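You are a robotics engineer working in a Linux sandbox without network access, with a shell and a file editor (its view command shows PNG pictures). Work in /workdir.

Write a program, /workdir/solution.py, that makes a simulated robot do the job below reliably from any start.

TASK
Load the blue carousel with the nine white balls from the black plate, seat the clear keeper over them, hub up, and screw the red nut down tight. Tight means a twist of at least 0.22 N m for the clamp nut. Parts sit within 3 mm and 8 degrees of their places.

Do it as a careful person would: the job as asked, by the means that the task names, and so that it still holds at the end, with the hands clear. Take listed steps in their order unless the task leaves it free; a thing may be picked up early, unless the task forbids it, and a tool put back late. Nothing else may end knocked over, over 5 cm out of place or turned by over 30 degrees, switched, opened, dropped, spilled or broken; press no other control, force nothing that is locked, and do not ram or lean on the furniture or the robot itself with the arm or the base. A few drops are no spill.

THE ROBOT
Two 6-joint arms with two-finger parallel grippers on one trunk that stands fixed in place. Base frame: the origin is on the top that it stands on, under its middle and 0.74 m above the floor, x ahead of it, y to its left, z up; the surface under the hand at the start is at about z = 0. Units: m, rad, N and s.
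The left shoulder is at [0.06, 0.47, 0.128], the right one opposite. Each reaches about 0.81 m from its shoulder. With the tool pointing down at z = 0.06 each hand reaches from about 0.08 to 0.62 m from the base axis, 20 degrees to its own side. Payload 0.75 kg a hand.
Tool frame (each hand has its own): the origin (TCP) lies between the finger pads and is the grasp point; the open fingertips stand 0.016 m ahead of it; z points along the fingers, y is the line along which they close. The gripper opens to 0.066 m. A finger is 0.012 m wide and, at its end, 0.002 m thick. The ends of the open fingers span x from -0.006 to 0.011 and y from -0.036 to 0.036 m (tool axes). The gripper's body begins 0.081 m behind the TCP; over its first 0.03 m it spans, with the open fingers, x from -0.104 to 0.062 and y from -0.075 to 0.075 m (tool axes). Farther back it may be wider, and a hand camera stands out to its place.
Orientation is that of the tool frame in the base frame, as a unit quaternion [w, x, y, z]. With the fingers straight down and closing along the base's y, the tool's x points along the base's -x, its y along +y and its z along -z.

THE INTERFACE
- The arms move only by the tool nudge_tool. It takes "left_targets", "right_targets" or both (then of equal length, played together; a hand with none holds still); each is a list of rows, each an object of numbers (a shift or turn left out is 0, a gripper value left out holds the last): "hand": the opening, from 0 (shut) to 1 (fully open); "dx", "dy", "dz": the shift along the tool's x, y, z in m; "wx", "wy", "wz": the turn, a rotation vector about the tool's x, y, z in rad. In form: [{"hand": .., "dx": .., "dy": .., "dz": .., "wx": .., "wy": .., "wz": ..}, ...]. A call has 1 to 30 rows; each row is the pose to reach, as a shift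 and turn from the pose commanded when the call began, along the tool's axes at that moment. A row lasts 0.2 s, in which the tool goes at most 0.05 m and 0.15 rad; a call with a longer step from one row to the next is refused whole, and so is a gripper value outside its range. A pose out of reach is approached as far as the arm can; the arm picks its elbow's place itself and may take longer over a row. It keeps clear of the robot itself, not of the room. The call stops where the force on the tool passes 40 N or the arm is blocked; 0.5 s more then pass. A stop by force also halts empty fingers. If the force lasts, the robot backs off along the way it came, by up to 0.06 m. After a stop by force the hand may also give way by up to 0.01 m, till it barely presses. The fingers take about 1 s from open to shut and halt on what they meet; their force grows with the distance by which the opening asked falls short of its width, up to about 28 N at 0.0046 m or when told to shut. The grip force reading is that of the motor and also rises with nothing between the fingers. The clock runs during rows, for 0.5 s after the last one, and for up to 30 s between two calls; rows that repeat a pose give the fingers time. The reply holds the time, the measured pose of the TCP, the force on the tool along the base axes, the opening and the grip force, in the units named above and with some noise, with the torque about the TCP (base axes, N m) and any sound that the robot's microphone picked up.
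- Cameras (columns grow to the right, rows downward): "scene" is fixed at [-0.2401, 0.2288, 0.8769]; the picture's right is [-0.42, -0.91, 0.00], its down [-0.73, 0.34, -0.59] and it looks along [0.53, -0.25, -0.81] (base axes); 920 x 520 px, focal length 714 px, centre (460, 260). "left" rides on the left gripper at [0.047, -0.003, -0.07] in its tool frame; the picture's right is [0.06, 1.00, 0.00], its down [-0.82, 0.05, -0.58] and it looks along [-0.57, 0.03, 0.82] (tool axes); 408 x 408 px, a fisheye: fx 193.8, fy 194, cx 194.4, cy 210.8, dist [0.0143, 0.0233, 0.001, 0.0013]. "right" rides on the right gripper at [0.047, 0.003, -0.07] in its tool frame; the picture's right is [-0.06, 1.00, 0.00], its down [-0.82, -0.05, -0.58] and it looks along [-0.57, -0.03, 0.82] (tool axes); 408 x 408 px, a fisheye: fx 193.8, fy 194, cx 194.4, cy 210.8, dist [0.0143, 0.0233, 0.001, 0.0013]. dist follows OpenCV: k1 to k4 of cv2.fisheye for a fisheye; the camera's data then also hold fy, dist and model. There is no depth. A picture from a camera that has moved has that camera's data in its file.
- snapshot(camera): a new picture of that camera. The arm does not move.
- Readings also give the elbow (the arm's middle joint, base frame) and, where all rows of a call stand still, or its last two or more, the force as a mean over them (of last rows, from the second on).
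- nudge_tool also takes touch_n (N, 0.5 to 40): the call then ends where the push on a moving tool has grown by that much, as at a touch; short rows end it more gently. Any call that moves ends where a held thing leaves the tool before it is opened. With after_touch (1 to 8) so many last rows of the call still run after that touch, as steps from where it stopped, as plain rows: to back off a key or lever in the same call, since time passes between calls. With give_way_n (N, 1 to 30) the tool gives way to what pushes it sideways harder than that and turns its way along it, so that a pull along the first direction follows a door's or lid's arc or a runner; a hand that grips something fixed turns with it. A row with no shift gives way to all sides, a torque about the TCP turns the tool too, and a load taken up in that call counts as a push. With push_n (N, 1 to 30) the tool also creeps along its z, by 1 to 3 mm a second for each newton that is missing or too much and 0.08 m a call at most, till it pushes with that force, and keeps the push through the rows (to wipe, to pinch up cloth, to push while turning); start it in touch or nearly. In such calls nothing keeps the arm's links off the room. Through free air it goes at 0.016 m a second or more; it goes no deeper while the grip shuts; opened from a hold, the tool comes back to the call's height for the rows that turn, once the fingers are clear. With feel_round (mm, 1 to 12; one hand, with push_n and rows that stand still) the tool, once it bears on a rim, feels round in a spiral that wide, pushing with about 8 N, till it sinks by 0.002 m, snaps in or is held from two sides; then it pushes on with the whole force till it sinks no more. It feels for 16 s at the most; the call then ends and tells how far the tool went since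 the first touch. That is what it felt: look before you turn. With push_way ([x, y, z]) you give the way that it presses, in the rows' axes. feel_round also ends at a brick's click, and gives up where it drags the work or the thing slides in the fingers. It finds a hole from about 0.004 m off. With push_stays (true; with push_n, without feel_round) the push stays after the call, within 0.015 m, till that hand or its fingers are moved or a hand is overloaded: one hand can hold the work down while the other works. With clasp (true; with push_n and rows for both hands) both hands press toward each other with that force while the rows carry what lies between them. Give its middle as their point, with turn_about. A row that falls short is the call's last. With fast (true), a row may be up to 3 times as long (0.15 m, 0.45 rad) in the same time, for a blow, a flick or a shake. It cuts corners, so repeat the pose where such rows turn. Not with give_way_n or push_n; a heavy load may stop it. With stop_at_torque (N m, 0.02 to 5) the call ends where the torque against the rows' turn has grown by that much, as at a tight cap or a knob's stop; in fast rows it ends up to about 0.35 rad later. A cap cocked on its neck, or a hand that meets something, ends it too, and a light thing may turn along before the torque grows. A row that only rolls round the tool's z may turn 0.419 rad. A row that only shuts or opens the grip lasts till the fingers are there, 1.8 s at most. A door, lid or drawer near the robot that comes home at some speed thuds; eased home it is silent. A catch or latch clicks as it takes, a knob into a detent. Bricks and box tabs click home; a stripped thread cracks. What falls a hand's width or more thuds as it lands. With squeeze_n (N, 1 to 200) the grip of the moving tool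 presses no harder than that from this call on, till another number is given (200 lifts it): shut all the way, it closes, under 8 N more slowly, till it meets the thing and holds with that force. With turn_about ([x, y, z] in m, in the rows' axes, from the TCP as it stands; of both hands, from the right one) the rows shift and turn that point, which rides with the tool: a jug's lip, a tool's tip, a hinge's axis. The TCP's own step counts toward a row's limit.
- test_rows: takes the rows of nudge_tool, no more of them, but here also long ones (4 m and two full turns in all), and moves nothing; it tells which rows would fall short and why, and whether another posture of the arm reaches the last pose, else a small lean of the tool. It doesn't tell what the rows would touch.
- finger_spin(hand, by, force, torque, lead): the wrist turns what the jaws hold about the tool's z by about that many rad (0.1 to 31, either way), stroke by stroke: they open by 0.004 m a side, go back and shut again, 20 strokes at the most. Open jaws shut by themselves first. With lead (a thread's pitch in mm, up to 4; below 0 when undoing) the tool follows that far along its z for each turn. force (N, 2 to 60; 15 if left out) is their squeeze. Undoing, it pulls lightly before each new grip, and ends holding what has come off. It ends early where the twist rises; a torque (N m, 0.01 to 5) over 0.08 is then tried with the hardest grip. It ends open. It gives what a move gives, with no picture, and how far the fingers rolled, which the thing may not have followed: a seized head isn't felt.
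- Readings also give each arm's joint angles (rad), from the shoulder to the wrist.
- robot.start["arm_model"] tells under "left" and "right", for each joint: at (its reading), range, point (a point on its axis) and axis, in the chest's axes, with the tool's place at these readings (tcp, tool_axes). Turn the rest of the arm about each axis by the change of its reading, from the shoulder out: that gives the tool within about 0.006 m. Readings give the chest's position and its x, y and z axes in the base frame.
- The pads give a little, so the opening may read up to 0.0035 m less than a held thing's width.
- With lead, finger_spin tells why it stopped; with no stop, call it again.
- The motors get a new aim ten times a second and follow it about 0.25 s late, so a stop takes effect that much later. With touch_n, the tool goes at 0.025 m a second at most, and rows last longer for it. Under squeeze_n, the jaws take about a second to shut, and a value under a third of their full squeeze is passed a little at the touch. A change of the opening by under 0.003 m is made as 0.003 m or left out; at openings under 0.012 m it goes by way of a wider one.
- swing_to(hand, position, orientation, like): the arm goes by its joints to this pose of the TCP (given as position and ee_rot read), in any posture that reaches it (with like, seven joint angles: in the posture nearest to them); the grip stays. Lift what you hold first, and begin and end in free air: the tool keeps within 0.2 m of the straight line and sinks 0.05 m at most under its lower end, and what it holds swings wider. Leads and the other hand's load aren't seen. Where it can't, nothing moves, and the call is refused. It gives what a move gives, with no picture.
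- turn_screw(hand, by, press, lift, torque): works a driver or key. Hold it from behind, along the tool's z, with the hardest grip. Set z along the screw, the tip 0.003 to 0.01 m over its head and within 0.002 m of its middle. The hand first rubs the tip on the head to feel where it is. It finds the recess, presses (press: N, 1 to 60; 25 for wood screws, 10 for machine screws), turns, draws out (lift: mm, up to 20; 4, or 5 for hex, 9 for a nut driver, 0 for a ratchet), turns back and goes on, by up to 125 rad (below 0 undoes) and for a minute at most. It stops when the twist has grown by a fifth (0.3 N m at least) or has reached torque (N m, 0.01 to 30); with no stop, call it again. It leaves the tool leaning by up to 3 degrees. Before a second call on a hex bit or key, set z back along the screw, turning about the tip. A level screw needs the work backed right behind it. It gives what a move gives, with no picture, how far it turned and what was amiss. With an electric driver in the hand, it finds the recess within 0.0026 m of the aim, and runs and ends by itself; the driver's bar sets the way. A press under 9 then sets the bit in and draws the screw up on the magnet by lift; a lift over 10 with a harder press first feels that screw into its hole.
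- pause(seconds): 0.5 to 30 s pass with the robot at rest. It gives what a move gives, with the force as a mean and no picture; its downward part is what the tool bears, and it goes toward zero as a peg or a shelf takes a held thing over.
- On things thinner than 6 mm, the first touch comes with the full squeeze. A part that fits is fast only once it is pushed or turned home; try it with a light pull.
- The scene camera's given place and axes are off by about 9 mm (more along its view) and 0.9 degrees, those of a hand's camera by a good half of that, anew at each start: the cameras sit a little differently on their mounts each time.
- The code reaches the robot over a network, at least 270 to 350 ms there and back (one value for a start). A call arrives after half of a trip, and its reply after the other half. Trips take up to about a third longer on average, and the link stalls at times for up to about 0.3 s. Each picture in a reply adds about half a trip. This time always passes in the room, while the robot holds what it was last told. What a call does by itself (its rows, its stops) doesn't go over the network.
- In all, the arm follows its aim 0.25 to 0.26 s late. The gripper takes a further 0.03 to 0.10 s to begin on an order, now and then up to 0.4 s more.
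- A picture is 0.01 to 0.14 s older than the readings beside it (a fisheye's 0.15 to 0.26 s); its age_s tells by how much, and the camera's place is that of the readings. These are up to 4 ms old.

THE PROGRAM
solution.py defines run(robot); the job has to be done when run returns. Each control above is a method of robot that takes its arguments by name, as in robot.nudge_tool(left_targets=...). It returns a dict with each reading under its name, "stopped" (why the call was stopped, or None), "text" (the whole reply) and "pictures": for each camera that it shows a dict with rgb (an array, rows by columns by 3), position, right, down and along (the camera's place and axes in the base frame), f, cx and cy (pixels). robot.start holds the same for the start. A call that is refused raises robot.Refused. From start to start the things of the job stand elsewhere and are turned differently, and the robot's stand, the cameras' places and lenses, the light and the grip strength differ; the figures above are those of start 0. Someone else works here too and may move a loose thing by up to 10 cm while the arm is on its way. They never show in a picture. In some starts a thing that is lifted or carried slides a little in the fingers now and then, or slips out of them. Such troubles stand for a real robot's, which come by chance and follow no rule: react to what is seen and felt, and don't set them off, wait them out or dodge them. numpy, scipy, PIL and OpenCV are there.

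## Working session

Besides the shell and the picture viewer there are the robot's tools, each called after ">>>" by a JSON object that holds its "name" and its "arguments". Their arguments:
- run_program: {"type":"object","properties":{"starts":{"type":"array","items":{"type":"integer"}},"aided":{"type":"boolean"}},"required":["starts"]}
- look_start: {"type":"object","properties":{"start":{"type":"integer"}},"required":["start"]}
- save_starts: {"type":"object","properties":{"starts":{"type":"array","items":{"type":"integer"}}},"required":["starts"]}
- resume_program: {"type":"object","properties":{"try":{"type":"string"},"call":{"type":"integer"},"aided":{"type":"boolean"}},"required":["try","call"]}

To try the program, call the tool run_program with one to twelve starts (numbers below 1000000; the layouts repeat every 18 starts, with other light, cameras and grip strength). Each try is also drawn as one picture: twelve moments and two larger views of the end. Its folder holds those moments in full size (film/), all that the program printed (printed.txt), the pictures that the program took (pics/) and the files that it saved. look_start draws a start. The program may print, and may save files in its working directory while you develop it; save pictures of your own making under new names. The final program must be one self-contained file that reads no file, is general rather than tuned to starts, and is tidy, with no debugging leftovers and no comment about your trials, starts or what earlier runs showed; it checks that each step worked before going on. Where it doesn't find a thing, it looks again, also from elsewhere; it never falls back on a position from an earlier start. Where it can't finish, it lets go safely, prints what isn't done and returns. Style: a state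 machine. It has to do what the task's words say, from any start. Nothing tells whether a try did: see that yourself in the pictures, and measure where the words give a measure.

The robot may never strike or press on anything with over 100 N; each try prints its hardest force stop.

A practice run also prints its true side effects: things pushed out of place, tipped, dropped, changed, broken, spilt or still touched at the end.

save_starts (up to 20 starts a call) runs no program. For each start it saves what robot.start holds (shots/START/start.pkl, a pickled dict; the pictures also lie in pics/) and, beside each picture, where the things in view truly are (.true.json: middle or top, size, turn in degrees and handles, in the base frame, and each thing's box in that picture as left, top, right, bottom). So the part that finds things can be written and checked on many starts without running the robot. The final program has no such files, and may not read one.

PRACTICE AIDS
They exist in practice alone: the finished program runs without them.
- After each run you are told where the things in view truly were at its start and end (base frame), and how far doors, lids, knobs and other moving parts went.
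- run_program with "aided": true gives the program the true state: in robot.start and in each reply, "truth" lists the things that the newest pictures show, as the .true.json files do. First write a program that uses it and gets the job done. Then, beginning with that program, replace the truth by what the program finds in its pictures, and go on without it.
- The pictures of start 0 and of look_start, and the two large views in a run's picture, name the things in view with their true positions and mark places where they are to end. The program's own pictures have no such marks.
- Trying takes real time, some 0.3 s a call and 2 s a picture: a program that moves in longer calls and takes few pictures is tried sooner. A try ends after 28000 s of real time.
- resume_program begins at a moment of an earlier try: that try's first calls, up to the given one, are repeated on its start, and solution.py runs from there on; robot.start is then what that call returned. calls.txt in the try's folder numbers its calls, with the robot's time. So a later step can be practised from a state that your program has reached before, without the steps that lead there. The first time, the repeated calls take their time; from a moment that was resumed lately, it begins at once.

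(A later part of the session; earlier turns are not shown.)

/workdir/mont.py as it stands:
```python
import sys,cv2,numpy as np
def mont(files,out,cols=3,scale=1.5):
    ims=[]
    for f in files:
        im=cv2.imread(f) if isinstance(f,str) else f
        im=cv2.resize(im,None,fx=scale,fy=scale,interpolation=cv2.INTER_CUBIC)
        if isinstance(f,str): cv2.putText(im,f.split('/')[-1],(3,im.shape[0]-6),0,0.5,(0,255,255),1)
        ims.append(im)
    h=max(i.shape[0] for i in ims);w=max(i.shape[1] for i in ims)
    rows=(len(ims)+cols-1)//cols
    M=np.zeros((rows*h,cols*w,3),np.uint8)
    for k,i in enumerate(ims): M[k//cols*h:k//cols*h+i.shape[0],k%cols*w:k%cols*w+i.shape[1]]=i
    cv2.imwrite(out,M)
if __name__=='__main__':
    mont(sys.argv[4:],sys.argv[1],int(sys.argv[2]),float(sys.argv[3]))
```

View /workdir/pics/a.png

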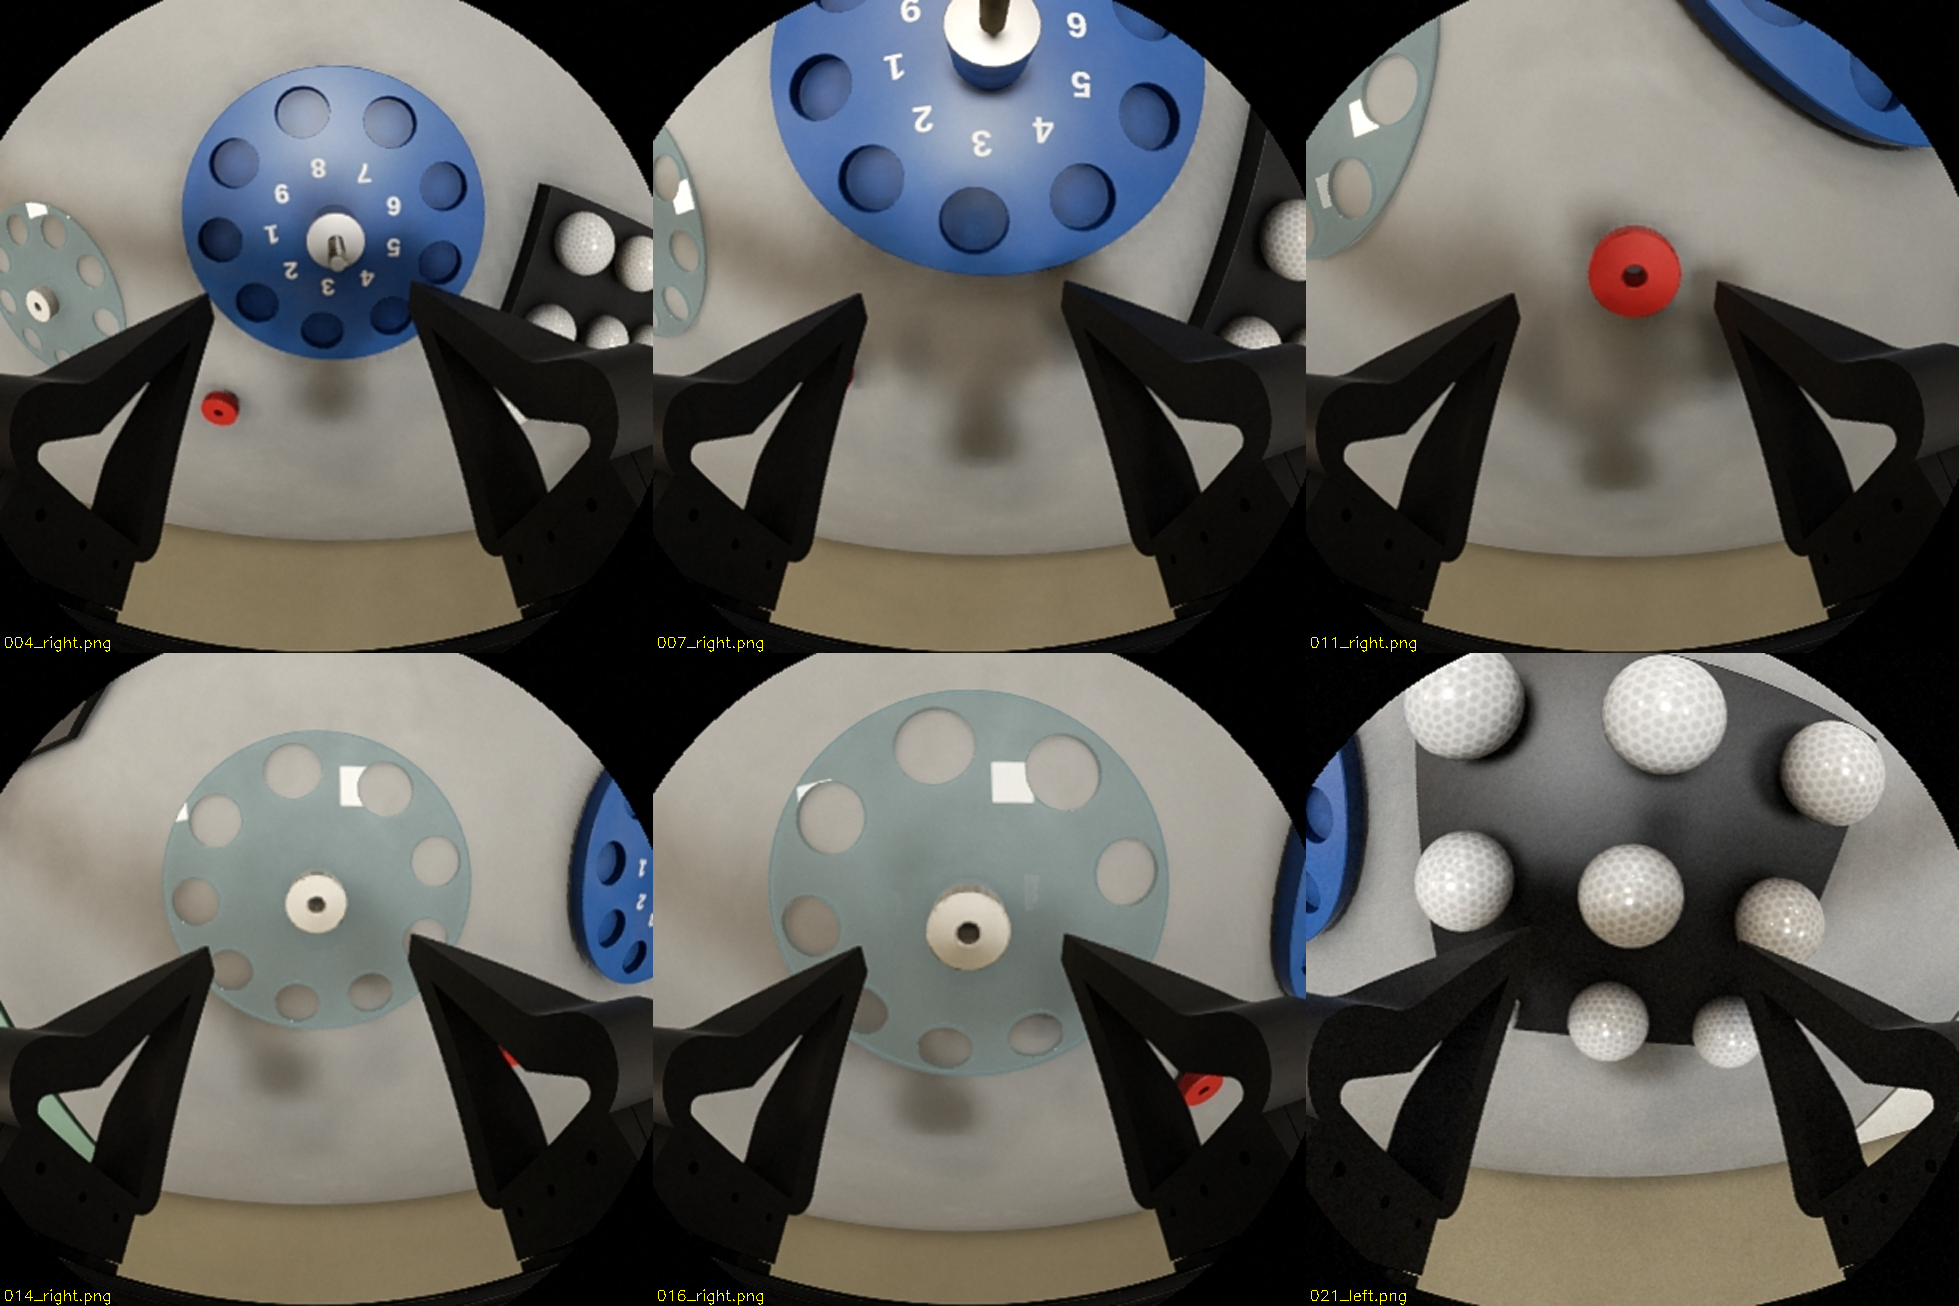

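View /workdir/pics/b.png

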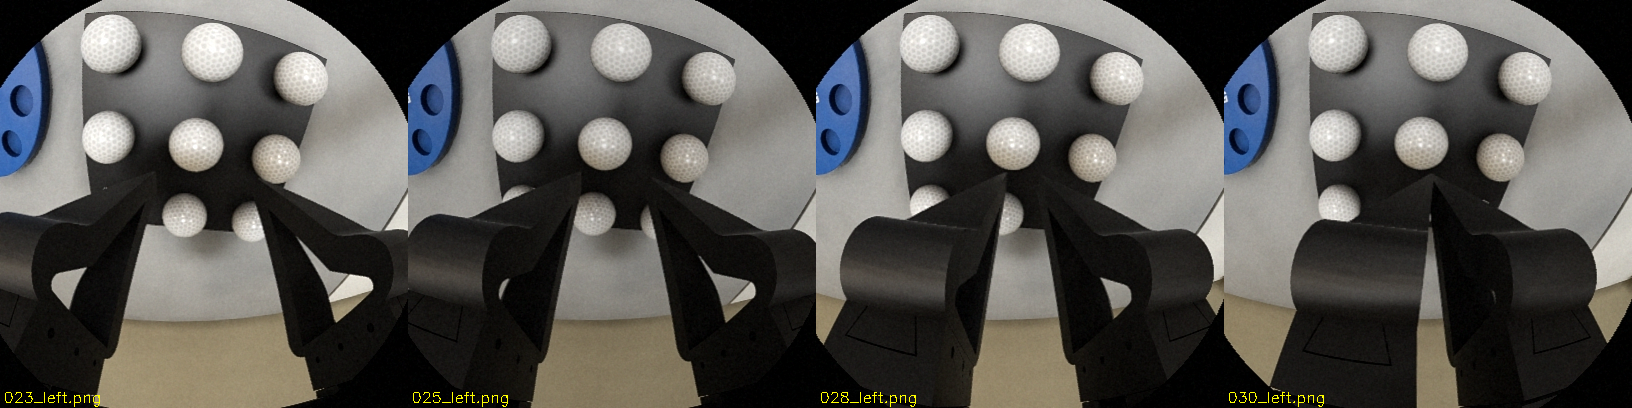

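```bash
cd /workdir; cat > probe_head.py <<'EOF'
import numpy as np, pickle, time
from scipy.spatial.transform import Rotation as Rot
LOG=[]
def R_of(q): return Rot.from_quat([q[1],q[2],q[3],q[0]]).as_matrix()
DOWN=np.diag([-1.,1,-1])
def down(yaw,tilt=(0,0)): return Rot.from_rotvec([tilt[0],tilt[1],0]).as_matrix()@Rot.from_euler('z',yaw).as_matrix()@DOWN
class Arm:
    def __init__(s,robot,side):
        s.r=robot;s.side=side
        s.p=np.array(robot.start[side+'_position']);s.R=R_of(robot.start[side+'_ee_rot'])
    def go(s,p,R,hand=None,step=0.04,hold=1,**kw):
        d=s.R.T@(np.array(p)-s.p);w=Rot.from_matrix(s.R.T@R).as_rotvec()
        n=max(1,int(np.ceil(max(np.linalg.norm(d)/step,np.linalg.norm(w)/0.13))))
        rows=[]
        for i in list(range(1,n+1))+[n]*hold:
            a=i/n
            r=dict(zip(('dx','dy','dz','wx','wy','wz'),map(float,np.r_[d*a,w*a])))
            if hand is not None:r['hand']=hand
            rows.append(r)
        o=s.r.nudge_tool(**{s.side+'_targets':rows},**kw)
        s.p=np.array(p,float);s.R=R;s.o=o
        LOG.append(dict(kind='move',side=s.side,p=s.p,R=s.R,o=o))
        print('CMD',s.side,s.p.round(4),'err',(np.array(o[s.side+'_position'])-s.p).round(4),np.degrees(Rot.from_matrix(R_of(o[s.side+'_ee_rot'])@R.T).as_rotvec()).round(2),'F',o[s.side+'_contact_force'],'t',o['time_s'],o['stopped'],[l for l in o['text'].split('\n') if 'short' in l or 'sound' in l])
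        return o
    def snap(s,tag):
        o=s.r.snapshot(camera=s.side)
        LOG.append(dict(kind='snap',side=s.side,tag=tag,pic=o['pictures'][s.side],o=s.o,p=s.p,R=s.R))
EOF
cat probe_head.py > solution.py; cat >> solution.py <<'EOF'
def run(robot):
    T={t['name']:np.array(t['centre']) for t in robot.start['truth']}
    LOG.append(dict(kind='start',o=robot.start))
    rng=np.random.default_rng(1)
    r=Arm(robot,'right'); l=Arm(robot,'left')
    c=T['scan carousel']*[1,1,0];k=T['ball keeper']*[1,1,0];n=T['clamp nut']*[1,1,0]
    l.go([0.33,0.4,0.2],down(0))
    r.go(c+[0,0,0.2],down(0))
    for a,sg in ((r,-1),(l,1)):
        if a is l:
            l.go(c+[0,0,0.2],down(0))
        for yaw in (0,0.6,1.2,0.6,0,-0.6,-1.2):
            a.go(c+[0,0,0.125],down(yaw)); a.snap('car')
        for i in range(10):
            yaw=rng.uniform(-1,1)
            a.go(c+[rng.uniform(-.03,.06),rng.uniform(-.02,.09)*sg,rng.uniform(0.12,0.2)],down(yaw,rng.uniform(-.2,.2,2))); a.snap('car')
        # small steps for the dead band
        p=c+[0,0,0.13]
        a.go(p,down(0));a.snap('car')
        for d in ([0.004,0,0],[0.008,0,0],[0.004,0,0],[0,0,0],[0,0.006,0],[0,0,0],[0,0,0.015],[0,0,0]):
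            a.go(p+d,down(0));a.snap('car')
        if a is r:
            for i in range(6):
                a.go(k+[rng.uniform(-.03,.03),rng.uniform(-.03,.03),rng.uniform(0.06,0.13)],down(rng.uniform(-1,1),rng.uniform(-.2,.2,2))); a.snap('keep')
            a.go(n+[0,0,0.1],down(0))
            for d,t in (([0,0,0.05],0),([0.04,0,0.04],0.3),([0.06,0,0.04],0.6)):
                a.go(n+d,down(0,(0,t))); a.snap('nut')
            a.go(n+[0,0,0.15],down(0))
            a.go([0.42,-0.35,0.12],down(0))
        else:
            a.go([0.42,0.42,0.15],down(0))
        for h in (1,0.8,0.6,0.4,0.2,0.0,1):
            a.go(a.p,a.R,hand=h,hold=4);a.snap('fing')
    pickle.dump(LOG,open('log.pkl','wb'))
EOF
```

```text
(no output)
```

>>> {"name": "run_program", "arguments": {"starts": [0,3,9], "aided": true}}

```text
start 0: the program ran to its end; ended at 209 s after 157 calls; force stops 0; side effects: none; picture: runs/003_start0/film.png
truly, at the start (base frame, m): scan carousel middle [0.238, -0.023, 0.041], turned -86.0 degrees; sample ball middle [0.246, 0.286, 0.031], turned -96.0 degrees; sample ball middle [0.238, 0.217, 0.031], turned -96.0 degrees; sample ball middle [0.23, 0.147, 0.031], turned -96.0 degrees; sample ball middle [0.315, 0.279, 0.031], turned -96.0 degrees; sample ball middle [0.308, 0.209, 0.031], turned -96.0 degrees; sample ball middle [0.3, 0.14, 0.031], turned -96.0 degrees; sample ball middle [0.385, 0.271, 0.031], turned -96.0 degrees; sample ball middle [0.377, 0.202, 0.031], turned -96.0 degrees; sample ball middle [0.37, 0.132, 0.031], turned -96.0 degrees; ball keeper middle [0.28, -0.289, 0.009], turned -52.0 degrees; clamp nut middle [0.395, -0.126, 0.009], turned -157.0 degrees; pocket plate middle [0.308, 0.209, 0.008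], turned -96.0 degrees
truly, at the end (base frame, m): scan carousel middle [0.238, -0.023, 0.041], turned -86.0 degrees; sample ball middle [0.246, 0.286, 0.031], turned -96.0 degrees; sample ball middle [0.238, 0.217, 0.031], turned -96.0 degrees; sample ball middle [0.23, 0.147, 0.031], turned -96.0 degrees; sample ball middle [0.315, 0.279, 0.031], turned -96.0 degrees; sample ball middle [0.308, 0.209, 0.031], turned -96.0 degrees; sample ball middle [0.3, 0.14, 0.031], turned -96.0 degrees; sample ball middle [0.385, 0.271, 0.031], turned -96.0 degrees; sample ball middle [0.377, 0.202, 0.031], turned -96.0 degrees; sample ball middle [0.37, 0.132, 0.031], turned -96.0 degrees; ball keeper middle [0.28, -0.289, 0.009], turned -52.0 degrees; clamp nut middle [0.395, -0.126, 0.009], turned -157.0 degrees; pocket plate middle [0.308, 0.209, 0.008], turned -96.0 degrees
.0002] [ 0.45 -0.53  0.39] F [-5.6, 15.2, -3.9] t 155.9 None []
CMD left [0.2777 0.044  0.1807] err [ 0.0001  0.0007 -0.0014] [ 0.57 -0.16 -0.05] F [-7.8, 12.5, -5.4] t 160.3 None []
CMD left [ 0.253  -0.0345  0.1591] err [ 0.0012 -0.0007  0.0028] [-0.2  -0.22  0.39] F [0.7, -2.6, 3.9] t 163.1 None []
CMD left [ 0.2787 -0.0105  0.1815] err [-0.0001  0.0012 -0.0011] [ 0.38 -0.33  0.02] F [-8.0, 18.1, -6.6] t 165.5 None []
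CMD left [ 0.2441 -0.0105  0.1878] err [ 0.0013 -0.0024 -0.0117] [ 1.67  0.01 -0.23] F [7.7, -18.9, 4.3] t 168.7 None []
CMD left [ 0.238 -0.023  0.13 ] err [0.0013 0.0013 0.    ] [ 0.46 -0.34  0.34] F [-5.1, 13.6, -2.0] t 171.9 None []
CMD left [ 0.242 -0.023  0.13 ] err [ 0.      0.0004 -0.0006] [ 0.34 -0.46  0.23] F [-6.9, 18.2, -4.8] t 173.7 None []
CMD left [ 0.246 -0.023  0.13 ] err [-0.0006  0.0005 -0.0004] [ 0.34 -0.46  0.23] F [-7.2, 17.1, -3.9] t 175.5 None []
CMD left [ 0.242 -0.023  0.13 ] err [ 0.0032  0.0003 -0.0004] [ 0.34 -0.46  0.23] F [-0.3, 2.9, 0.0] t 177.3 None []
CMD left [ 0.238 -0.023  0.13 ] err [ 0.0026 -0.0012 -0.0017] [ 0.34 -0.46  0.23] F [3.0, -7.3, 3.5] t 179.1 None []
CMD left [ 0.238 -0.017  0.13 ] err [ 0.0004 -0.0013 -0.0134] [1.6  0.   0.11] F [7.7, -22.1, 2.5] t 180.9 None []
CMD left [ 0.238 -0.023  0.13 ] err [ 0.002   0.0012 -0.0032] [ 0.57 -0.34  0.11] F [-4.8, 14.2, -4.1] t 182.8 None []
CMD left [ 0.238 -0.023  0.145] err [ 0.002   0.0007 -0.0023] [ 0.46 -0.34  0.23] F [-6.1, 17.2, -5.5] t 184.6 None []
CMD left [ 0.238 -0.023  0.13 ] err [ 0.0023 -0.0005  0.0016] [ 0.23 -0.46  0.23] F [2.0, -4.2, 5.8] t 186.4 None []
CMD left [0.42 0.42 0.15] err [-0.0006 -0.0004 -0.0007] [-0.34  0.    0.34] F [-10.0, 0.9, -3.3] t 190.5 None []
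CMD left [0.42 0.42 0.15] err [-0.0004 -0.0004 -0.0005] [-0.34 -0.11  0.34] F [-7.6, 0.5, -2.6] t 192.4 None []
CMD left [0.42 0.42 0.15] err [-0.0005 -0.0005 -0.0008] [-0.34  0.34  0.34] F [-10.4, 0.5, -3.6] t 194.9 None []
CMD left [0.42 0.42 0.15] err [-0.0003 -0.001  -0.0006] [-0.46  0.34  0.34] F [-3.9, 0.2, -0.9] t 197.6 None []
CMD left [0.42 0.42 0.15] err [ 0.0001 -0.001  -0.0006] [-0.46  0.23  0.34] F [-2.5, 0.1, 0.7] t 200.2 None []
CMD left [0.42 0.42 0.15] err [ 0.0006 -0.0007 -0.0006] [-0.46  0.11  0.34] F [-2.7, 1.2, 1.2] t 202.8 None []
CMD left [0.42 0.42 0.15] err [ 0.0006 -0.0012 -0.0006] [-0.57  0.11  0.23] F [-0.1, -0.6, 0.9] t 205.5 None []
CMD left [0.42 0.42 0.15] err [ 0.0007 -0.0005 -0.0006] [-0.34  0.11  0.23] F [-7.7, 1.1, -1.6] t 208.7 None []

start 3: the program ran to its end; ended at 203 s after 157 calls; force stops 0; side effects: none; picture: runs/003_start3/film.png
truly, at the start (base frame, m): scan carousel middle [0.234, -0.033, 0.041], turned -101.0 degrees; sample ball middle [0.183, 0.27, 0.031], turned -82.0 degrees; sample ball middle [0.192, 0.2, 0.031], turned -82.0 degrees; sample ball middle [0.201, 0.131, 0.031], turned -82.0 degrees; sample ball middle [0.252, 0.279, 0.031], turned -82.0 degrees; sample ball middle [0.261, 0.21, 0.031], turned -82.0 degrees; sample ball middle [0.271, 0.14, 0.031], turned -82.0 degrees; sample ball middle [0.322, 0.288, 0.031], turned -82.0 degrees; sample ball middle [0.331, 0.219, 0.031], turned -82.0 degrees; sample ball middle [0.34, 0.149, 0.031], turned -82.0 degrees; ball keeper middle [0.296, -0.34, 0.009], turned -109.0 degrees; clamp nut middle [0.43, -0.123, 0.009], turned -169.0 degrees; pocket plate middle [0.261, 0.21, 0.008], turned -82.0 degrees
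truly, at the end (base frame, m): scan carousel middle [0.234, -0.033, 0.041], turned -101.0 degrees; sample ball middle [0.183, 0.27, 0.031], turned -82.0 degrees; sample ball middle [0.192, 0.2, 0.031], turned -82.0 degrees; sample ball middle [0.201, 0.131, 0.031], turned -82.0 degrees; sample ball middle [0.252, 0.279, 0.031], turned -82.0 degrees; sample ball middle [0.261, 0.21, 0.031], turned -82.0 degrees; sample ball middle [0.271, 0.14, 0.031], turned -82.0 degrees; sample ball middle [0.322, 0.288, 0.031], turned -82.0 degrees; sample ball middle [0.331, 0.219, 0.031], turned -82.0 degrees; sample ball middle [0.34, 0.149, 0.031], turned -82.0 degrees; ball keeper middle [0.296, -0.34, 0.009], turned -109.0 degrees; clamp nut middle [0.43, -0.123, 0.009], turned -169.0 degrees; pocket plate middle [0.261, 0.21, 0.008], turned -82.0 degrees
.0024] [ 0.62 -0.74  0.18] F [-4.6, 17.2, -5.6] t 151.6 None []
CMD left [0.2737 0.034  0.1807] err [ 0.001   0.0004 -0.0045] [ 0.87 -0.51 -0.18] F [-7.9, 14.5, -7.5] t 155.9 None []
CMD left [ 0.249  -0.0445  0.1591] err [0.0011 0.0001 0.0016] [ 0.32 -0.48  0.33] F [0.0, -0.2, 4.1] t 158.6 None []
CMD left [ 0.2747 -0.0205  0.1815] err [ 0.0005 -0.0004 -0.0026] [ 0.38 -0.33  0.02] F [-7.0, 18.7, -6.7] t 160.9 None []
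CMD left [ 0.2401 -0.0205  0.1878] err [ 0.0002 -0.0015 -0.0126] [ 1.67 -0.24 -0.11] F [9.3, -22.1, 5.1] t 164.1 None []
CMD left [ 0.234 -0.033  0.13 ] err [ 0.0014  0.0015 -0.0029] [ 1.03 -0.34  0.23] F [-7.4, 20.5, -4.4] t 167.2 None []
CMD left [ 0.238 -0.033  0.13 ] err [-0.0002  0.0002 -0.0029] [ 0.92 -0.34  0.11] F [-1.4, 5.6, -0.3] t 168.9 None []
CMD left [ 0.242 -0.033  0.13 ] err [ 0.0003 -0.0001 -0.0024] [ 0.69 -0.46  0.23] F [-7.7, 19.9, -4.5] t 170.7 None []
CMD left [ 0.238 -0.033  0.13 ] err [ 0.0032 -0.0002 -0.0033] [ 0.8  -0.34  0.23] F [4.3, -11.5, 4.8] t 172.4 None []
CMD left [ 0.234 -0.033  0.13 ] err [ 0.0022 -0.0003 -0.0076] [ 1.15 -0.23  0.11] F [6.0, -16.0, 4.8] t 174.1 None []
CMD left [ 0.234 -0.027  0.13 ] err [ 0.0002 -0.0004 -0.0134] [1.83 0.   0.11] F [7.9, -24.0, 3.1] t 175.8 None []
CMD left [ 0.234 -0.033  0.13 ] err [ 0.0016  0.0016 -0.0018] [ 0.57 -0.46  0.11] F [-6.4, 19.1, -5.1] t 177.6 None []
CMD left [ 0.234 -0.033  0.145] err [ 0.0019  0.0005 -0.002 ] [ 0.57 -0.46  0.23] F [-6.6, 19.6, -6.1] t 179.3 None []
CMD left [ 0.234 -0.033  0.13 ] err [ 0.0025 -0.0009  0.001 ] [ 0.34 -0.46  0.11] F [2.9, -4.7, 6.3] t 181.1 None []
CMD left [0.42 0.42 0.15] err [-0.0026  0.0015 -0.0003] [-0.23  0.11  0.34] F [-10.7, 0.9, -4.2] t 185.2 None []
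CMD left [0.42 0.42 0.15] err [-0.0022  0.0014  0.    ] [-0.23  0.11  0.23] F [-10.0, 1.3, -2.6] t 187.0 None []
CMD left [0.42 0.42 0.15] err [-0.002   0.0007  0.0004] [-0.46  0.11  0.23] F [-6.1, 0.2, -2.5] t 189.6 None []
CMD left [0.42 0.42 0.15] err [-0.0017  0.001   0.0006] [-0.23  0.    0.23] F [-4.3, 0.5, -1.2] t 192.2 None []
CMD left [0.42 0.42 0.15] err [-0.0015  0.0005  0.0007] [-0.46  0.    0.23] F [-4.8, 0.7, -1.0] t 194.7 None []
CMD left [0.42 0.42 0.15] err [-0.0013  0.0009  0.0006] [-0.34  0.    0.23] F [-4.2, 0.8, 1.1] t 197.2 None []
CMD left [0.42 0.42 0.15] err [-0.0011  0.0012  0.0005] [-0.34 -0.11  0.23] F [1.2, 1.0, 1.4] t 199.7 None []
CMD left [0.42 0.42 0.15] err [-0.002   0.0019  0.0007] [-0.23  0.23  0.23] F [-6.8, 1.0, -2.8] t 202.8 None []

start 9: the program ran to its end; ended at 209 s after 157 calls; force stops 0; side effects: none; picture: runs/003_start9/film.png
truly, at the start (base frame, m): scan carousel middle [0.185, -0.013, 0.041], turned -90.0 degrees; sample ball middle [0.097, 0.272, 0.031], turned -76.0 degrees; sample ball middle [0.114, 0.204, 0.031], turned -76.0 degrees; sample ball middle [0.131, 0.136, 0.031], turned -76.0 degrees; sample ball middle [0.165, 0.289, 0.031], turned -76.0 degrees; sample ball middle [0.182, 0.221, 0.031], turned -76.0 degrees; sample ball middle [0.199, 0.154, 0.031], turned -76.0 degrees; sample ball middle [0.233, 0.306, 0.031], turned -76.0 degrees; sample ball middle [0.25, 0.238, 0.031], turned -76.0 degrees; sample ball middle [0.267, 0.171, 0.031], turned -76.0 degrees; ball keeper middle [0.153, -0.276, 0.009], turned -83.0 degrees; clamp nut middle [0.374, -0.022, 0.009], turned 146.0 degrees; pocket plate middle [0.182, 0.221, 0.008], turned -76.0 degrees
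truly, at the end (base frame, m): scan carousel middle [0.185, -0.013, 0.041], turned -90.0 degrees; sample ball middle [0.097, 0.272, 0.031], turned -76.0 degrees; sample ball middle [0.114, 0.204, 0.031], turned -76.0 degrees; sample ball middle [0.131, 0.136, 0.031], turned -76.0 degrees; sample ball middle [0.165, 0.289, 0.031], turned -76.0 degrees; sample ball middle [0.182, 0.221, 0.031], turned -76.0 degrees; sample ball middle [0.199, 0.154, 0.031], turned -76.0 degrees; sample ball middle [0.233, 0.306, 0.031], turned -76.0 degrees; sample ball middle [0.25, 0.238, 0.031], turned -76.0 degrees; sample ball middle [0.267, 0.171, 0.031], turned -76.0 degrees; ball keeper middle [0.153, -0.276, 0.009], turned -83.0 degrees; clamp nut middle [0.374, -0.022, 0.009], turned 146.0 degrees; pocket plate middle [0.182, 0.221, 0.008], turned -76.0 degrees
0.0019  0.0035 -0.0024] [ 0.49 -0.43  0.38] F [-3.0, 12.1, -2.7] t 156.7 None []
CMD left [0.2247 0.054  0.1807] err [ 0.0012 -0.001  -0.0122] [ 1.55  0.12 -0.59] F [2.0, -7.1, -2.7] t 161.0 None []
CMD left [ 0.2    -0.0245  0.1591] err [0.0007 0.0013 0.001 ] [ 0.12 -0.04  0.4 ] F [-0.9, 1.0, 3.3] t 163.8 None []
CMD left [ 0.2257 -0.0005  0.1815] err [-0.0013  0.0004 -0.0015] [ 0.39 -0.1  -0.09] F [-5.0, 15.3, -5.6] t 166.2 None []
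CMD left [ 0.1911 -0.0005  0.1878] err [ 0.0004 -0.0016 -0.0104] [ 1.35 -0.17 -0.46] F [5.3, -17.4, 3.4] t 169.2 None []
CMD left [ 0.185 -0.013  0.13 ] err [ 0.0018  0.0034 -0.001 ] [0.69 0.11 0.34] F [-3.4, 12.3, -0.5] t 172.5 None []
CMD left [ 0.189 -0.013  0.13 ] err [-0.0013  0.002  -0.0014] [0.69 0.11 0.  ] F [-3.8, 13.6, -2.0] t 174.2 None []
CMD left [ 0.193 -0.013  0.13 ] err [-0.0005  0.0017 -0.0022] [0.46 0.   0.11] F [-3.0, 10.5, -1.3] t 176.0 None []
CMD left [ 0.189 -0.013  0.13 ] err [ 0.0028  0.0013 -0.0022] [0.57 0.   0.11] F [-1.4, 6.2, -1.6] t 177.7 None []
CMD left [ 0.185 -0.013  0.13 ] err [ 0.0014  0.0002 -0.0023] [0.57 0.   0.  ] F [1.7, -4.8, 2.8] t 179.5 None []
CMD left [ 0.185 -0.007  0.13 ] err [ 0.0009  0.0001 -0.012 ] [1.49 0.   0.  ] F [4.2, -17.6, 0.9] t 181.3 None []
CMD left [ 0.185 -0.013  0.13 ] err [ 0.0009  0.0022 -0.004 ] [ 0.69 -0.23  0.  ] F [-1.1, 10.3, -2.0] t 182.9 None []
CMD left [ 0.185 -0.013  0.145] err [ 0.0007  0.0019 -0.008 ] [ 0.92 -0.23  0.  ] F [-1.5, 8.1, -5.4] t 184.7 None []
CMD left [ 0.185 -0.013  0.13 ] err [ 0.0013  0.0004 -0.0018] [ 0.34 -0.34  0.  ] F [0.6, -4.6, 3.8] t 186.6 None []
CMD left [0.42 0.42 0.15] err [-0.0025 -0.0043  0.0026] [-0.34  0.11  0.11] F [-8.9, 0.9, -3.4] t 190.7 None []
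CMD left [0.42 0.42 0.15] err [-0.0023 -0.0043  0.0027] [-0.34  0.11  0.  ] F [-6.1, 0.6, -1.2] t 192.6 None []
CMD left [0.42 0.42 0.15] err [-0.0022 -0.0043  0.0029] [-0.34  0.11  0.  ] F [-8.0, 2.0, -1.9] t 195.2 None []
CMD left [0.42 0.42 0.15] err [-0.0022 -0.0043  0.003 ] [-0.34  0.23  0.  ] F [-7.9, 1.2, -2.2] t 197.7 None []
CMD left [0.42 0.42 0.15] err [-0.002  -0.0045  0.0032] [-0.34  0.23  0.  ] F [-7.6, 1.0, -2.6] t 200.3 None []
CMD left [0.42 0.42 0.15] err [-0.0019 -0.0044  0.0033] [-0.34  0.34  0.  ] F [-7.7, 1.7, -2.1] t 202.9 None []
CMD left [0.42 0.42 0.15] err [-0.0019 -0.0044  0.0034] [-0.34  0.34  0.  ] F [-7.9, 1.1, -1.9] t 205.5 None []
CMD left [0.42 0.42 0.15] err [-0.0014 -0.0048  0.0036] [-0.34  0.23 -0.11] F [-2.9, 0.0, 0.8] t 208.7 None []
```

```bash
cd /workdir; cat > ld.py <<'EOF'
import pickle,numpy as np,cv2,glob
from mont import mont
def load(d):
    return pickle.load(open(f'runs/{d}/log.pkl','rb'))
def snaps(L,tag=None,side=None):
    return [e for e in L if e['kind']=='snap' and (tag is None or e['tag']==tag) and (side is None or e['side']==side)]
def bgr(e): return np.ascontiguousarray(e['pic']['rgb'][:,:,::-1])
EOF
python3 -c "
from ld import *
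L=load('003_start3')
n=snaps(L,'nut');f=snaps(L,'fing','right');c=snaps(L,'car')
mont([bgr(n[1])[40:240,110:310],bgr(n[2])[0:200,110:310],bgr(f[0])[150:350,0:200],bgr(f[0])[150:350,208:408],bgr(c[0])[50:250,110:310],bgr(snaps(L,'keep')[0])[50:250,110:310]],'pics/a.png',3,3)
"
```

```text
(no output)
```

View /workdir/pics/a.png

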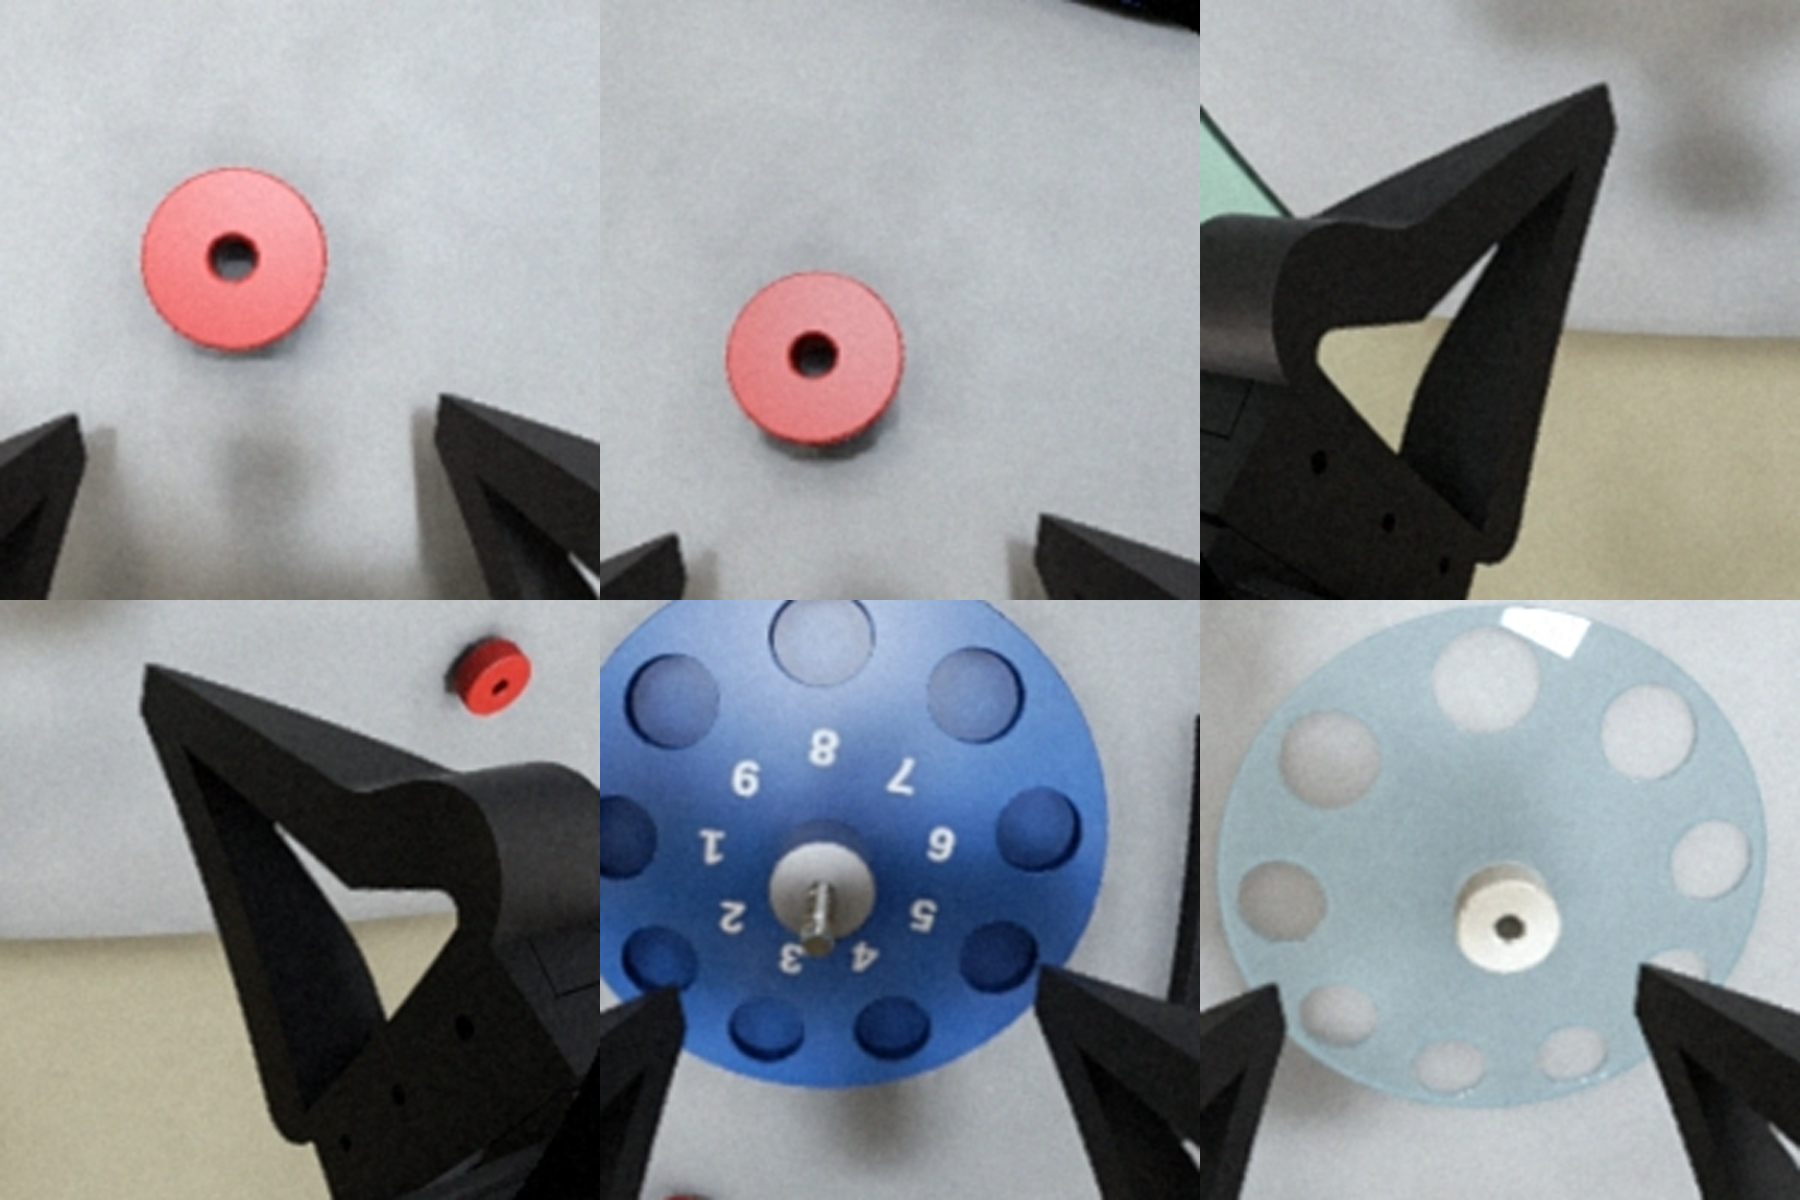

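```bash
cd /workdir; cat > vx.py <<'EOF'
import numpy as np, cv2
from scipy.spatial.transform import Rotation as Rot
def rv(w): return cv2.Rodrigues(np.asarray(w,float))[0]
def unit(v): return v/np.linalg.norm(v,axis=-1,keepdims=True)
def R_of(q): return Rot.from_quat([q[1],q[2],q[3],q[0]]).as_matrix()
class View:
    def __init__(s,pic):
        s.img=pic['rgb'].astype(np.float32)
        s.f=np.array([pic['f'],pic.get('fy',pic['f'])]);s.c=np.array([pic['cx'],pic['cy']]);s.k=pic.get('dist')
        M=np.array([pic['right'],pic['down'],pic['along']]).T
        u,_,vt=np.linalg.svd(M);s.R=u@vt;s.p=np.array(pic['position'],float)
    def pix(s,P):
        if s.k is None: return P[...,:2]/P[...,2:]*s.f+s.c
        r=np.hypot(P[...,0],P[...,1])+1e-12
        th=np.arctan2(r,P[...,2]);t2=th*th;k=s.k
        d=th*(1+t2*(k[0]+t2*(k[1]+t2*(k[2]+t2*k[3]))))
        return P[...,:2]*(d/r)[...,None]*s.f+s.c
    def ray(s,uv):
        m=(np.asarray(uv,float)-s.c)/s.f
        d=np.hypot(m[...,0],m[...,1])+1e-12
        if s.k is None: th=np.arctan(d)
        else:
            th=d.copy();k=s.k
            for _ in range(12):
                t2=th*th;th=d/(1+t2*(k[0]+t2*(k[1]+t2*(k[2]+t2*k[3]))))
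        return np.concatenate([m*(np.sin(th)/d)[...,None],np.cos(th)[...,None]],-1)
    def at(s,uv,img=None):
        img=s.img if img is None else img
        uv=uv.astype(np.float32)
        return cv2.remap(img,uv[...,0],uv[...,1],cv2.INTER_LINEAR,borderMode=cv2.BORDER_CONSTANT)
def edges(v,uv,n,reach,pol=None):
    s=np.arange(-reach-1,reach+1.01,0.5)
    t=np.stack([-n[:,1],n[:,0]],1)
    pr=sum(v.at(uv[:,None]+s[None,:,None]*n[:,None]+o*t[:,None]) for o in (-1,0,1))/3
    g=pr[:,2:]-pr[:,:-2]
    sc=np.linalg.norm(g,axis=2) if pol is None else np.maximum(g@np.asarray(pol,np.float32),0)
    ss=s[1:-1]
    i=np.argmax((sc*(1-0.4*(ss/reach)**2))[:,1:-1],1)+1;j=np.arange(len(uv))
    a,b,c=sc[j,i-1],sc[j,i],sc[j,i+1]
    ok=(b>=a)&(b>=c)
    off=ss[i]+0.5*np.clip(0.5*(a-c)/np.minimum(a-2*b+c,-1e-6),-1,1)
    dark=pr.max(2).min(1)
    return off,b*ok,dark
def circ(c,r,n):
    a=np.arange(n)*2*np.pi/n;d=np.stack([np.cos(a),np.sin(a),0*a],1)
    return np.asarray(c)+r*d,d
EOF
cat > geo1.py <<'EOF'
from ld import *; from vx import *
from scipy.optimize import least_squares
def fingmask(L,side):
    im=np.median([e['pic']['rgb'].max(2) for e in snaps(L,'car',side)],0)
    im=np.percentile([e['pic']['rgb'].max(2) for e in snaps(L,'car',side)],85,axis=0)
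    return cv2.dilate((im<85).astype(np.uint8),np.ones((5,5))).astype(np.float32)
def carmodel(g,parts=('rim','pock','boss')):
    Rr,rp,rh,zb,rb=g[:5];P=[];D=[];K=[]
    def add(c,r,n,k):
        p,d=circ(c,r,n);P.append(p);D.append(d);K.append(np.full(n,k))
    if 'rim' in parts: add([0,0,0],Rr,120,0)
    if 'pock' in parts:
        for i in range(9):
            a=i*2*np.pi/9;add([rp*np.cos(a),rp*np.sin(a),0],rh,24,1)
    if 'boss' in parts: add([0,0,zb],rb,36,2)
    return np.vstack(P),np.vstack(D),np.concatenate(K)
def meas(v,R,t,P,D,reach,mask):
    Q=P@R.T+t;uv=v.pix(Q);T=np.cross([0,0,1.],D)@R.T
    tt=unit(v.pix(Q+1e-4*T)-uv);n=np.stack([tt[:,1],-tt[:,0]],1)
    n*=np.sign(np.sum(n*(v.pix(Q+1e-4*D@R.T)-uv),1))[:,None]
    off,st,dark=edges(v,uv,n,reach)
    e=uv+off[:,None]*n
    ok=(st>4)&(v.at(e[None],mask)[0]<0.01)&(v.at(uv[None],mask)[0]<0.01)&(e.min(1)>3)&(e.max(1)<404)
    return e,n,ok
def fit(v,R,t,P,D,mask,reaches,prior=0.):
    R0=R
    for reach in reaches:
        e,n,ok=meas(v,R,t,P,D,reach,mask)
        def res(x): return np.r_[np.sum((v.pix(P[ok]@(rv(x[:3])@R).T+t+x[3:])-e[ok])*n[ok],1),prior*Rot.from_matrix(rv(x[:3])@R@R0.T).as_rotvec()+1e-3*x[:3]]
        r=least_squares(res,np.zeros(6),loss='cauchy',f_scale=max(0.3,reach/6),x_scale=[1,1,1,.1,.1,.1],max_nfev=20)
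        R=rv(r.x[:3])@R;t=t+r.x[3:]
    return R,t,np.mean(np.abs(r.fun)<0.7)*ok.sum()/len(P)
def draw(v,R,t,P,s=3):
    im=cv2.resize(v.img[:,:,::-1].astype(np.uint8),None,fx=s,fy=s,interpolation=cv2.INTER_CUBIC)
    for u in v.pix(P@R.T+t): cv2.circle(im,tuple(((u+.5)*s).astype(int).tolist()),1,(0,255,255),-1)
    return im
if __name__=='__main__':
    g=[0.0967,0.074,0.0145,0.03,0.015]
    out=[];ims=[]
    for d in ('003_start0','003_start3','003_start9'):
        L=load(d);T={t['name']:t for t in L[0]['o']['truth']};c=np.array(T['scan carousel']['centre']);c[2]=0.016;yaw=np.radians(T['scan carousel']['yaw'])
        for side in ('right','left'):
            mask=fingmask(L,side)
            for k,e in enumerate(snaps(L,'car',side)):
                v=View(e['pic']);R=v.R.T@rv([0,0,yaw]);t=v.R.T@(c-v.p)
                # coarse shift by blue mask
                b=((v.img[...,2]-v.img[...,0])>25).astype(np.float32)
                P,D,K=carmodel(g,('rim',));best=None
                for dx in np.arange(-.03,.031,.004):
                    for dy in np.arange(-.03,.031,.004):
                        tt=t+v.R.T@[dx,dy,0]
                        sc=v.at(v.pix((P*0.93)@R.T+tt)[None],b).sum()-v.at(v.pix((P*1.07)@R.T+tt)[None],b).sum()
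                        if best is None or sc>best[0]:best=(sc,tt)
                R,t,q=fit(v,R,best[1],P,D,mask,(10,6),prior=30)
                P,D,K=carmodel(g,('rim','pock'))
                R,t,q=fit(v,R,t,P,D,mask,(8,6,4,3,2))
                out.append((d,side,k,v,R,t,mask,q,e))
                if k==0: ims.append(draw(v,R,t,carmodel(g)[0],1.5))
    print(np.round([o[7] for o in out],2))
    pickle.dump(out,open('carfits.pkl','wb'))
    mont(ims,'pics/a.png',3,1)
EOF
time python3 geo1.py
```

```text
[0.47 0.45 0.43 0.45 0.47 0.47 0.51 0.52 0.45 0.44 0.46 0.47 0.53 0.46
 0.5  0.46 0.62 0.46 0.48 0.5  0.5  0.49 0.5  0.48 0.48 0.5  0.49 0.49
 0.49 0.47 0.52 0.49 0.46 0.47 0.35 0.47 0.47 0.37 0.49 0.39 0.54 0.4
 0.54 0.48 0.5  0.51 0.51 0.51 0.5  0.49 0.54 0.51 0.45 0.46 0.49 0.44
 0.45 0.47 0.51 0.49 0.45 0.42 0.43 0.4  0.52 0.47 0.49 0.44 0.57 0.46
 0.5  0.48 0.51 0.5  0.51 0.46 0.48 0.48 0.4  0.44 0.43 0.44 0.36 0.41
 0.44 0.46 0.3  0.45 0.47 0.31 0.47 0.28 0.45 0.33 0.42 0.47 0.45 0.31
 0.32 0.45 0.47 0.49 0.46 0.46 0.46 0.46 0.46 0.46 0.45 0.48 0.51 0.47
 0.46 0.42 0.44 0.44 0.49 0.43 0.48 0.38 0.54 0.47 0.46 0.47 0.48 0.46
 0.45 0.44 0.47 0.46 0.45 0.41 0.43 0.44 0.46 0.47 0.46 0.51 0.4  0.41
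 0.5  0.43 0.47 0.47 0.45 0.45 0.51 0.44 0.49 0.46 0.43 0.45 0.42 0.47
 0.45 0.46]
real	0m19.051s
user	0m17.641s
sys	0m1.491s
```

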